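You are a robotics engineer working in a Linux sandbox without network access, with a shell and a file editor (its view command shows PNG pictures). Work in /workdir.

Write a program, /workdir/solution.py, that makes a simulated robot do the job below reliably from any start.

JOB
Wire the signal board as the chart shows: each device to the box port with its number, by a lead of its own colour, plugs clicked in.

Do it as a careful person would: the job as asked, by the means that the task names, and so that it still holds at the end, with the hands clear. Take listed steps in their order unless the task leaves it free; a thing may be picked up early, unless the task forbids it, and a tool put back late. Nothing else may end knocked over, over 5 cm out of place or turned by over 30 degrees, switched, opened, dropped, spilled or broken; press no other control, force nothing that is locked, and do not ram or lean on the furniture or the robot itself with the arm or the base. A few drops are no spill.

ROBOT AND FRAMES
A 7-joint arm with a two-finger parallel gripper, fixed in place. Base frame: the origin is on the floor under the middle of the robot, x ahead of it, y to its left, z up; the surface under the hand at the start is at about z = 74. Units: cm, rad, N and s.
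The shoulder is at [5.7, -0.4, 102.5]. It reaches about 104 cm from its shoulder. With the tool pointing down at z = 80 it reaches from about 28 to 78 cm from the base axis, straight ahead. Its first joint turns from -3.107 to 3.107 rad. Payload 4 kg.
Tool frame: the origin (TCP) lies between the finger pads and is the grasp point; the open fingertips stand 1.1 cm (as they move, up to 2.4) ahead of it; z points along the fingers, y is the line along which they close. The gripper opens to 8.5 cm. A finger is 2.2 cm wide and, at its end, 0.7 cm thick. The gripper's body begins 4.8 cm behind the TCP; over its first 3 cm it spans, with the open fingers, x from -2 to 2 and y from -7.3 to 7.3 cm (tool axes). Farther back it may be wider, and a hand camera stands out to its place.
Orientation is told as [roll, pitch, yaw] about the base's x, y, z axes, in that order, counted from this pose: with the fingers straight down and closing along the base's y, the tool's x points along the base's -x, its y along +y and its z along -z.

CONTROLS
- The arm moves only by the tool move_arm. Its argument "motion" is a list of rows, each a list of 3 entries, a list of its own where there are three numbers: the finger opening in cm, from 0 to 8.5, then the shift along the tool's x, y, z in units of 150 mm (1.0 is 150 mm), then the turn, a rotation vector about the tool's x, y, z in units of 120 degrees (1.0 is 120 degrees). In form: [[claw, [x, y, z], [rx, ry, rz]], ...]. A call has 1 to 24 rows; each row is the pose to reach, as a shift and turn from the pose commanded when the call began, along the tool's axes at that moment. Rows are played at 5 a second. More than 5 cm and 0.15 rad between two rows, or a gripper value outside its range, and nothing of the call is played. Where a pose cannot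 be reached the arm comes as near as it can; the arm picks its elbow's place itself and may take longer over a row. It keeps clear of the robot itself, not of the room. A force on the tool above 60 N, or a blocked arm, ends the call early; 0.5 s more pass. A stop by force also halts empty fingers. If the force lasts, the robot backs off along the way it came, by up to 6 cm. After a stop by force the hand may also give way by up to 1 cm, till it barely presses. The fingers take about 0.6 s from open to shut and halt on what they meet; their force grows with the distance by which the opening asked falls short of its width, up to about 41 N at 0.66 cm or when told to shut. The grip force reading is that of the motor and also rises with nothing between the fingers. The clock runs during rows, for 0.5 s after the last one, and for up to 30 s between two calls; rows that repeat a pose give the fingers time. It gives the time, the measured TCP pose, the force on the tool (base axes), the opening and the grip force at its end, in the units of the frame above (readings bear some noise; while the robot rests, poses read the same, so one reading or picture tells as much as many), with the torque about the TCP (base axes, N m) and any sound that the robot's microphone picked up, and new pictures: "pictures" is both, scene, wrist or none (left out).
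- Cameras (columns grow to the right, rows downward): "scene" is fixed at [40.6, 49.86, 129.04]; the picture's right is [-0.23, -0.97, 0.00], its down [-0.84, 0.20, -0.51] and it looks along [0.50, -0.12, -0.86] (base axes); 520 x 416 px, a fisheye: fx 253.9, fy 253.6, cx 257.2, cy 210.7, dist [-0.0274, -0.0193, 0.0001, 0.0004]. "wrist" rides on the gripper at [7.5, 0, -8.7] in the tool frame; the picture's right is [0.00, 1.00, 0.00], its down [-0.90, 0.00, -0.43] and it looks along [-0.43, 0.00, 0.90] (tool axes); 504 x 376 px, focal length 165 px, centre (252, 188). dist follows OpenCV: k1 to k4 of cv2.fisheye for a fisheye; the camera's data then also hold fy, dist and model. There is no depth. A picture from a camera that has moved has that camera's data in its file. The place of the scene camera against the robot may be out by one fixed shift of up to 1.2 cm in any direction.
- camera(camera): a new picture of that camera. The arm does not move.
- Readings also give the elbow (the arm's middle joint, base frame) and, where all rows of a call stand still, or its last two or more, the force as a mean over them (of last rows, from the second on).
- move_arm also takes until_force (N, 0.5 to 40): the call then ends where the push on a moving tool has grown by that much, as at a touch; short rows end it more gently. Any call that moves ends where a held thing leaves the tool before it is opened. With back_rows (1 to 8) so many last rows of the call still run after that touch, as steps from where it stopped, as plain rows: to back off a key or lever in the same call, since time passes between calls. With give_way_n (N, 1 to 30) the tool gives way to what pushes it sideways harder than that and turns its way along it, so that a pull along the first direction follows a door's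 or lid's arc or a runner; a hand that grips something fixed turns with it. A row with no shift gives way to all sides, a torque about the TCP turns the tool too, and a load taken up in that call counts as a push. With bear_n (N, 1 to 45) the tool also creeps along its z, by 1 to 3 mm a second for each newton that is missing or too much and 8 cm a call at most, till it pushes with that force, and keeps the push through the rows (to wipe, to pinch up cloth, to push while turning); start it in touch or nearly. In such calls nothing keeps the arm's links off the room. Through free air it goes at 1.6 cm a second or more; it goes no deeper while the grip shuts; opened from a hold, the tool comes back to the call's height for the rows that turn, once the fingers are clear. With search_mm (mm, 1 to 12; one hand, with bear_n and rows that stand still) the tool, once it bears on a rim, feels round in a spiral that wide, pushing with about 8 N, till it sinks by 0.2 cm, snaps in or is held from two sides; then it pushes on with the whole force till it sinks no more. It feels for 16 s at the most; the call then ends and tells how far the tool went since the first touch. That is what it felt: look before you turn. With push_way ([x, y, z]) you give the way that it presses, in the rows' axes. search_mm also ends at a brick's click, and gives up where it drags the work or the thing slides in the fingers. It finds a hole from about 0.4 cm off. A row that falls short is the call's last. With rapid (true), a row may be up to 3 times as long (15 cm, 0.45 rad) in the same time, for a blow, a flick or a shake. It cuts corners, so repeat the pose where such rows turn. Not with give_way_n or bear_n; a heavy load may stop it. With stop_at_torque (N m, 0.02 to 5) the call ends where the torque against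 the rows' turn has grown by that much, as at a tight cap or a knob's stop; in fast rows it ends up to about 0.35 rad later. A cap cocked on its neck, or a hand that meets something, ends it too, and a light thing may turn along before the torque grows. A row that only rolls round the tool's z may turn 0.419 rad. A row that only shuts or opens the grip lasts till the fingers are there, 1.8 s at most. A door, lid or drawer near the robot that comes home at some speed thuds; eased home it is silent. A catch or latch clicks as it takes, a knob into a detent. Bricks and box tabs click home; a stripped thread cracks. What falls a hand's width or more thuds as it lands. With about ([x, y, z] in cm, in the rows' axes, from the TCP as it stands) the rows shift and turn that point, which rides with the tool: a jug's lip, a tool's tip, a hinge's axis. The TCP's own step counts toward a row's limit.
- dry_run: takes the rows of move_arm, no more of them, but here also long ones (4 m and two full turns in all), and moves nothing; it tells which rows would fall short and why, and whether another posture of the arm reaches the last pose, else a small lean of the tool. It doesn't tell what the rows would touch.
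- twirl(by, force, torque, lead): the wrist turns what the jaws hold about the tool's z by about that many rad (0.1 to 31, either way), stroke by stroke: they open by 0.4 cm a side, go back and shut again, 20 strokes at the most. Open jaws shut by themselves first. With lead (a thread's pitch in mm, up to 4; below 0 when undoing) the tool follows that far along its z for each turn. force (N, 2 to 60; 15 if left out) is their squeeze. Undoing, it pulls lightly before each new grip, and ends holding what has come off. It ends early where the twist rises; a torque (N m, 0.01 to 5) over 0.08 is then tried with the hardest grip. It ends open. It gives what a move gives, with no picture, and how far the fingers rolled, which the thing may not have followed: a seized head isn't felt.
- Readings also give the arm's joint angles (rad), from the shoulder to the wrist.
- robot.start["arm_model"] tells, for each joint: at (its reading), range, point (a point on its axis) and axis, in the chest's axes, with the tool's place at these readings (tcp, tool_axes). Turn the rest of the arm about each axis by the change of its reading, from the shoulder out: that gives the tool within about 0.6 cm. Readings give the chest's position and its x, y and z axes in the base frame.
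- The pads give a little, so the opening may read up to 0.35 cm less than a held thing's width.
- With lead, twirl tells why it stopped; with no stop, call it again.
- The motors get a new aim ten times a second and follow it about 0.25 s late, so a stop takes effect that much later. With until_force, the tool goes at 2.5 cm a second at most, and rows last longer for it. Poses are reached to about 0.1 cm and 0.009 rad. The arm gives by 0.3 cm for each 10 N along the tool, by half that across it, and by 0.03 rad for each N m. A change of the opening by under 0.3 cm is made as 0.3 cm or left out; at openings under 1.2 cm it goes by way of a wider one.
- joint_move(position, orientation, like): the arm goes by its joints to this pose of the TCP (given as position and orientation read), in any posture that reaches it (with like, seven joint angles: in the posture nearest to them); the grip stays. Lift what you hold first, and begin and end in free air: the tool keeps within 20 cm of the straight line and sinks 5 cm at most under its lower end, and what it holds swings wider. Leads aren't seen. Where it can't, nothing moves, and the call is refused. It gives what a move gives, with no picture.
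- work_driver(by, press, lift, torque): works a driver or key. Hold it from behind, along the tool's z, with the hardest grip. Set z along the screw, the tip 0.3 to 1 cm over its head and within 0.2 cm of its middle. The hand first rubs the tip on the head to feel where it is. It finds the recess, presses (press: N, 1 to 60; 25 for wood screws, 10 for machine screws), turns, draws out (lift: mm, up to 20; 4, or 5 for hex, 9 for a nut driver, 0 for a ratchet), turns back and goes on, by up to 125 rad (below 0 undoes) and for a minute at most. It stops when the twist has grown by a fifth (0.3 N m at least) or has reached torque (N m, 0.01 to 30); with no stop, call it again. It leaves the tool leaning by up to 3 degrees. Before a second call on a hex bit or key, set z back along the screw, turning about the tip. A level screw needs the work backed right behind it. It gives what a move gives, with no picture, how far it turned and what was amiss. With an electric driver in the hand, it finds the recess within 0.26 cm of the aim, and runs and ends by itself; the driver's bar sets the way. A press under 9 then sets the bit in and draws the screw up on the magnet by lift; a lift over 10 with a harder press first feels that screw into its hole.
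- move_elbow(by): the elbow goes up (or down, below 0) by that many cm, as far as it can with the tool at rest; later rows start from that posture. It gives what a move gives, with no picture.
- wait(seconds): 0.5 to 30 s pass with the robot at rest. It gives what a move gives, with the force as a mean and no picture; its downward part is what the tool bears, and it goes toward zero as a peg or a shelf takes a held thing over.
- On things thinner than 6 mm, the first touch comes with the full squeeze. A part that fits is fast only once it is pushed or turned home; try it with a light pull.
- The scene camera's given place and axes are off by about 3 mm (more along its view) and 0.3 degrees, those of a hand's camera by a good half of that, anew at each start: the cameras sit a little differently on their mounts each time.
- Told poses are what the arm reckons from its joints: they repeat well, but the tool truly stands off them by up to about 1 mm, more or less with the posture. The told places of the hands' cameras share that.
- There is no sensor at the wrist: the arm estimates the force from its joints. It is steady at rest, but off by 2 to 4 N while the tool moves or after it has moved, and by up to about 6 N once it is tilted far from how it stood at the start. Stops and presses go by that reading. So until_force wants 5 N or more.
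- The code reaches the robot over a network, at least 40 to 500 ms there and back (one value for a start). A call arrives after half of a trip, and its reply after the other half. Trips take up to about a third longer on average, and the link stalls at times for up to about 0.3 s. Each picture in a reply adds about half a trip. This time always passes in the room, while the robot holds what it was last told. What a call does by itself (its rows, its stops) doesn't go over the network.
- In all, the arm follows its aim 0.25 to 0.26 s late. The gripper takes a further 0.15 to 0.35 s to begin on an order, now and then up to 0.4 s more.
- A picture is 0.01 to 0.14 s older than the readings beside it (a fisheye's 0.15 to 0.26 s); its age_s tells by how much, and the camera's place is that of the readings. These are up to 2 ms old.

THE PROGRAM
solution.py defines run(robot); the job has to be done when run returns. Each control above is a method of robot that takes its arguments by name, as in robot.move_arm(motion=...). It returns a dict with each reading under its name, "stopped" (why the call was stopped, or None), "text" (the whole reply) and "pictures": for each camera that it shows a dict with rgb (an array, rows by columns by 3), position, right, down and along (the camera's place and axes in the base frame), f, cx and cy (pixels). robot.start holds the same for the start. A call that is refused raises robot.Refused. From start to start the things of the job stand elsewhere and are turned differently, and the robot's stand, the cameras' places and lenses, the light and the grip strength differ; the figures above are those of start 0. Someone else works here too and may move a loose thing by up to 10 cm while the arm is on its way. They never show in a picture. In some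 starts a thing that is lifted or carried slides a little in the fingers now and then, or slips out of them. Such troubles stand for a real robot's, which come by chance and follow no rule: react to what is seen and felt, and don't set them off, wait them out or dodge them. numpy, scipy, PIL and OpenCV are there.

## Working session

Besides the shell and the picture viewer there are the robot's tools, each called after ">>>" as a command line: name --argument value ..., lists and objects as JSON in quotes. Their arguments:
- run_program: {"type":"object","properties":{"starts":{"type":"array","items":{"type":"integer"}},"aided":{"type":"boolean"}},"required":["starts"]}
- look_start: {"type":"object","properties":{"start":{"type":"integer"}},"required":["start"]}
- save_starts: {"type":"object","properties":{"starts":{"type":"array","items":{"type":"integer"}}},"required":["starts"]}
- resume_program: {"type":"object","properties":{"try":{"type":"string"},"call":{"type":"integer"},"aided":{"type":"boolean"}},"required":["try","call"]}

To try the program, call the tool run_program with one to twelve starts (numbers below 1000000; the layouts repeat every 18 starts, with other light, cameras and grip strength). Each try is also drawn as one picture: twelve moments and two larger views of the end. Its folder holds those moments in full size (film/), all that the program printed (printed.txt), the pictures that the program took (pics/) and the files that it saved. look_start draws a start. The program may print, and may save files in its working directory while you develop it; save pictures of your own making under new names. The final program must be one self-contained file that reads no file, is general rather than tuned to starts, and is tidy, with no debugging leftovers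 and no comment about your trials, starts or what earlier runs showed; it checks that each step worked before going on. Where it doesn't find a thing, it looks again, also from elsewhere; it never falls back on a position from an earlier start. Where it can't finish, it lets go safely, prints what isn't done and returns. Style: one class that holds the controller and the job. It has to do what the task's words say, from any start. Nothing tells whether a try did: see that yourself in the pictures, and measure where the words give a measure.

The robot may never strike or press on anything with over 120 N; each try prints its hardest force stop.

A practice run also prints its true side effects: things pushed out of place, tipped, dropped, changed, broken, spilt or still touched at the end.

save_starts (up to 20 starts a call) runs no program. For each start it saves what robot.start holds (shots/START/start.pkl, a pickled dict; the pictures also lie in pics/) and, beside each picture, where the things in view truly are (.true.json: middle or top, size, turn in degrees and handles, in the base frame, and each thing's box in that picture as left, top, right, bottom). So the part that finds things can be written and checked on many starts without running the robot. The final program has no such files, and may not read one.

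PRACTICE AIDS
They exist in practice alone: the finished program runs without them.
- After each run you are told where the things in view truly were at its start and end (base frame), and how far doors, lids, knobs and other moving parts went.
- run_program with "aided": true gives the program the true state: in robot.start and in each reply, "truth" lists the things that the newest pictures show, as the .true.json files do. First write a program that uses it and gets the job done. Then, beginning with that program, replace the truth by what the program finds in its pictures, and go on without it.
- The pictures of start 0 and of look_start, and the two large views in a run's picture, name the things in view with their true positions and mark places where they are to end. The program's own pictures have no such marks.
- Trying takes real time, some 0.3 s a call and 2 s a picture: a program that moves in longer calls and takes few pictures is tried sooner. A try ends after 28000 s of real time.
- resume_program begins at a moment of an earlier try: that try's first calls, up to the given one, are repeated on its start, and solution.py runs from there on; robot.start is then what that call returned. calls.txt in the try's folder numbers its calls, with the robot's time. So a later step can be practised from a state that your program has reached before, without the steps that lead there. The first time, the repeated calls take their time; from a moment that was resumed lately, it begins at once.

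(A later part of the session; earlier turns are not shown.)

View /workdir/v/z_126.png

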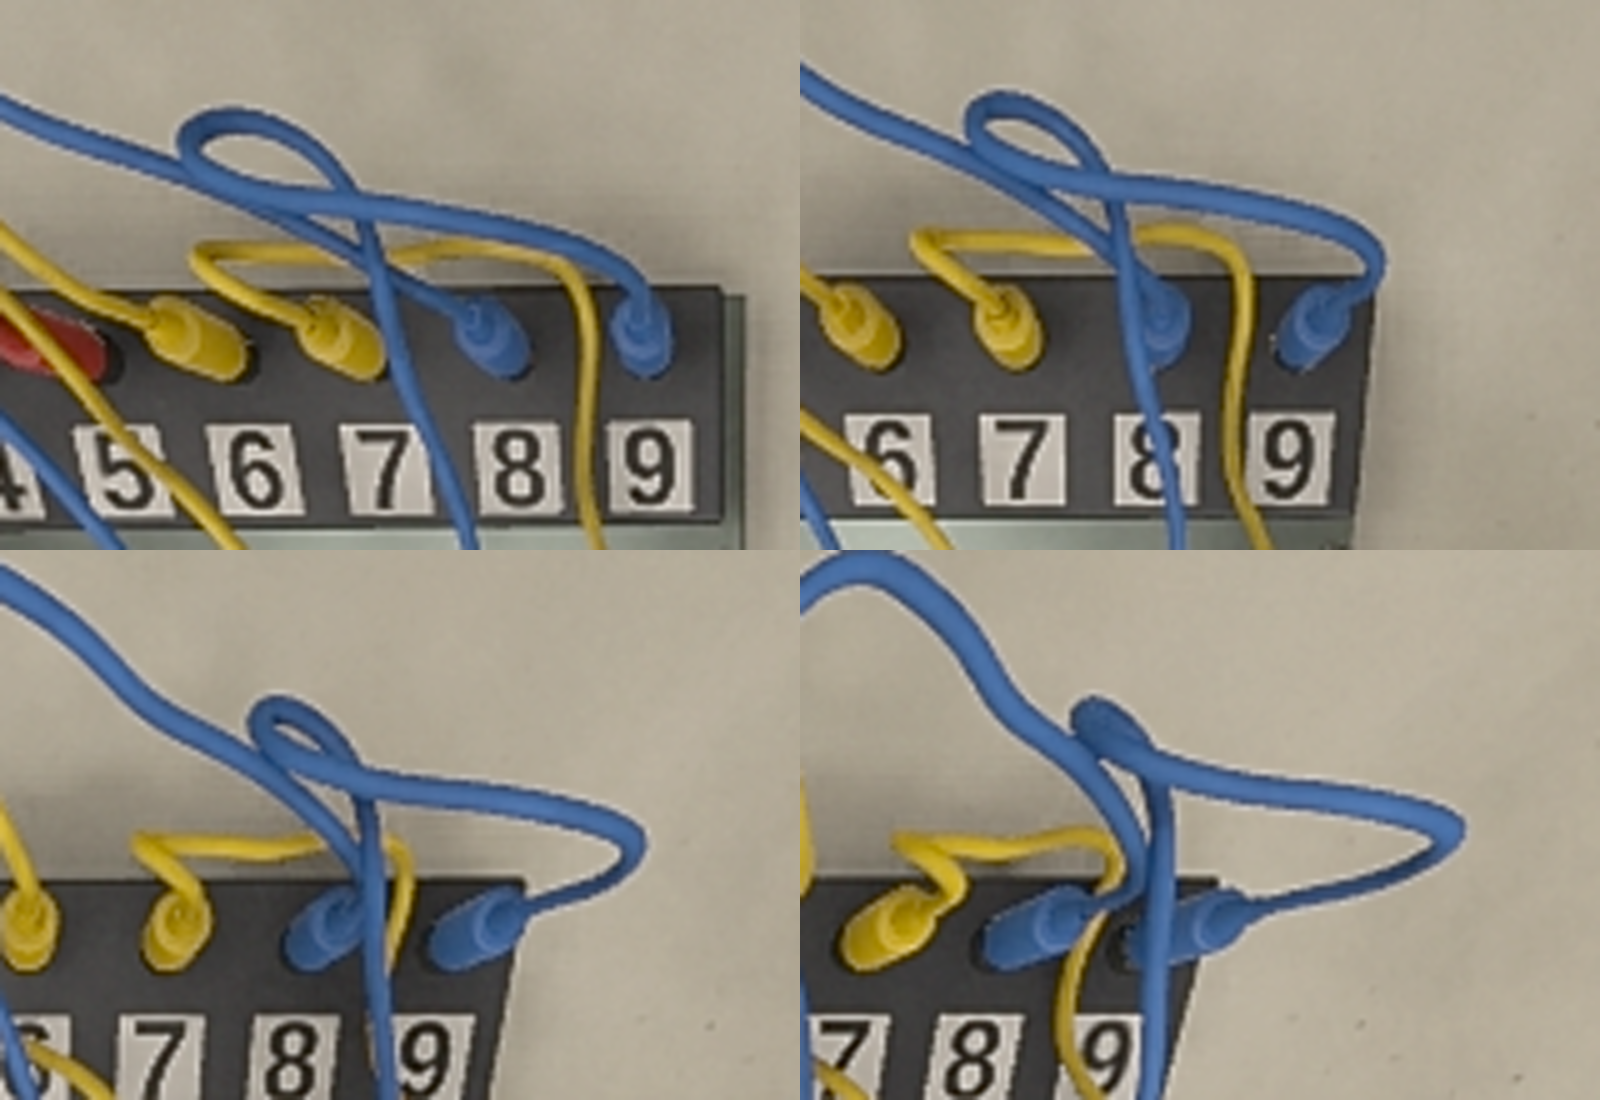

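View /workdir/v/z_131.png

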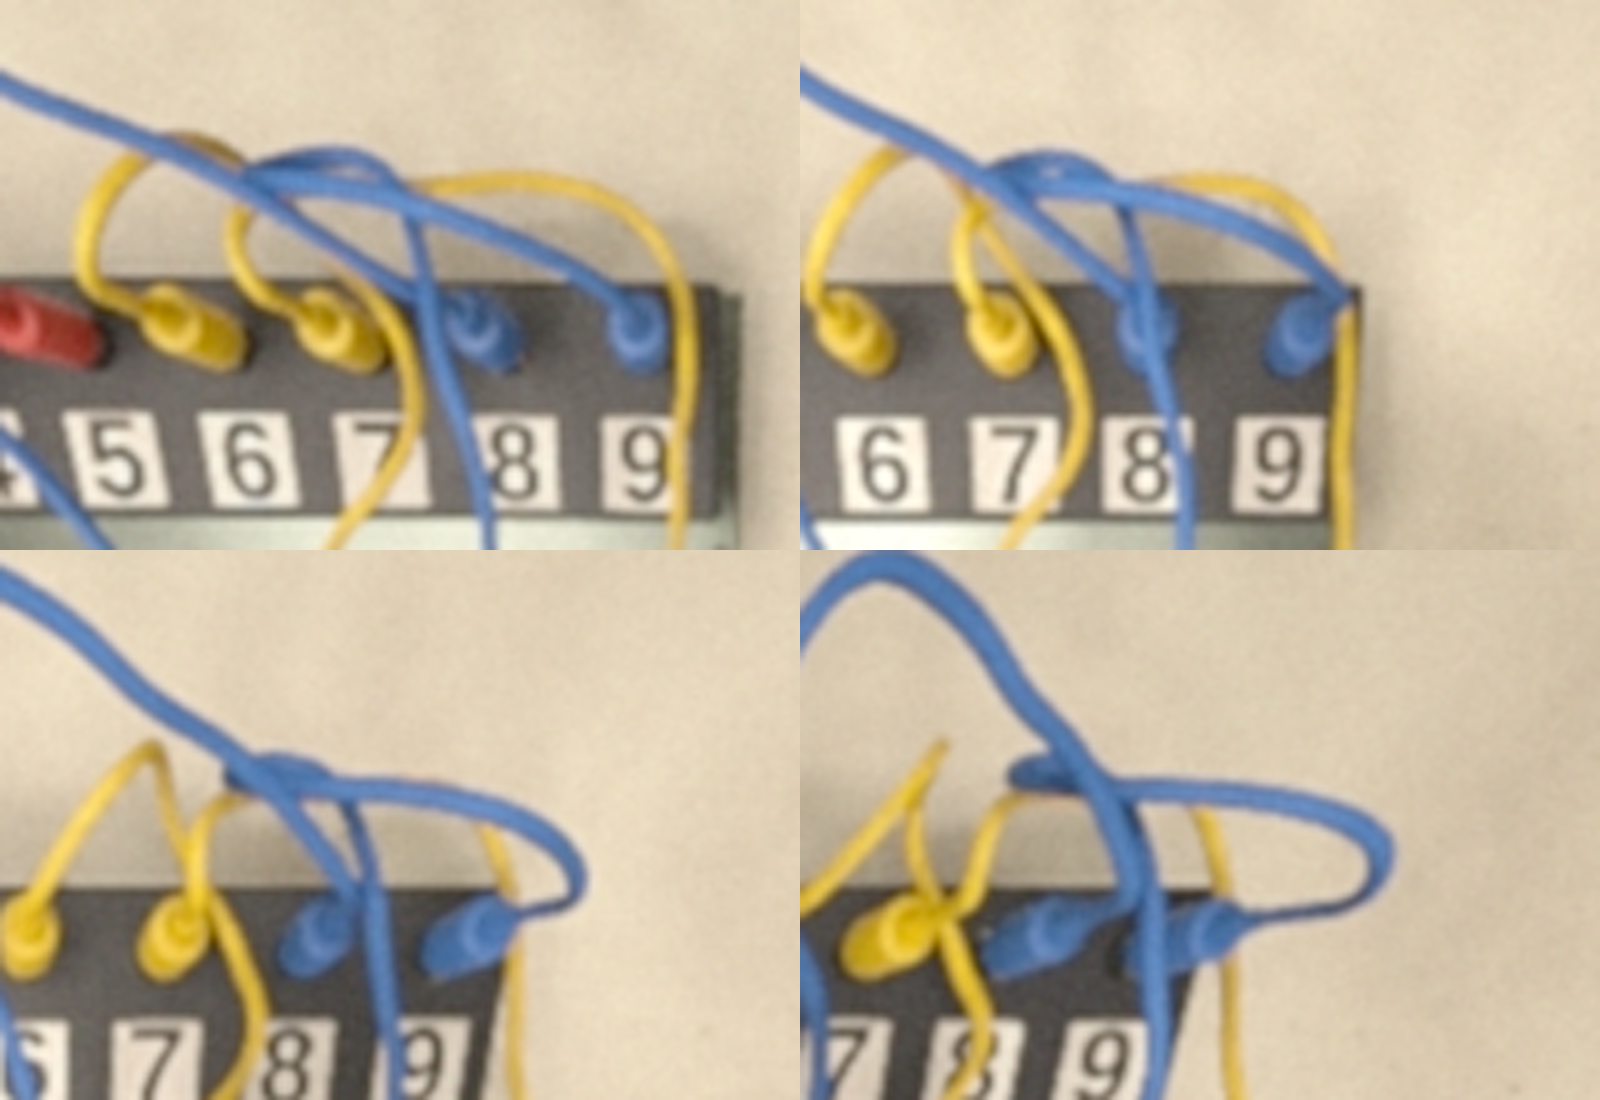

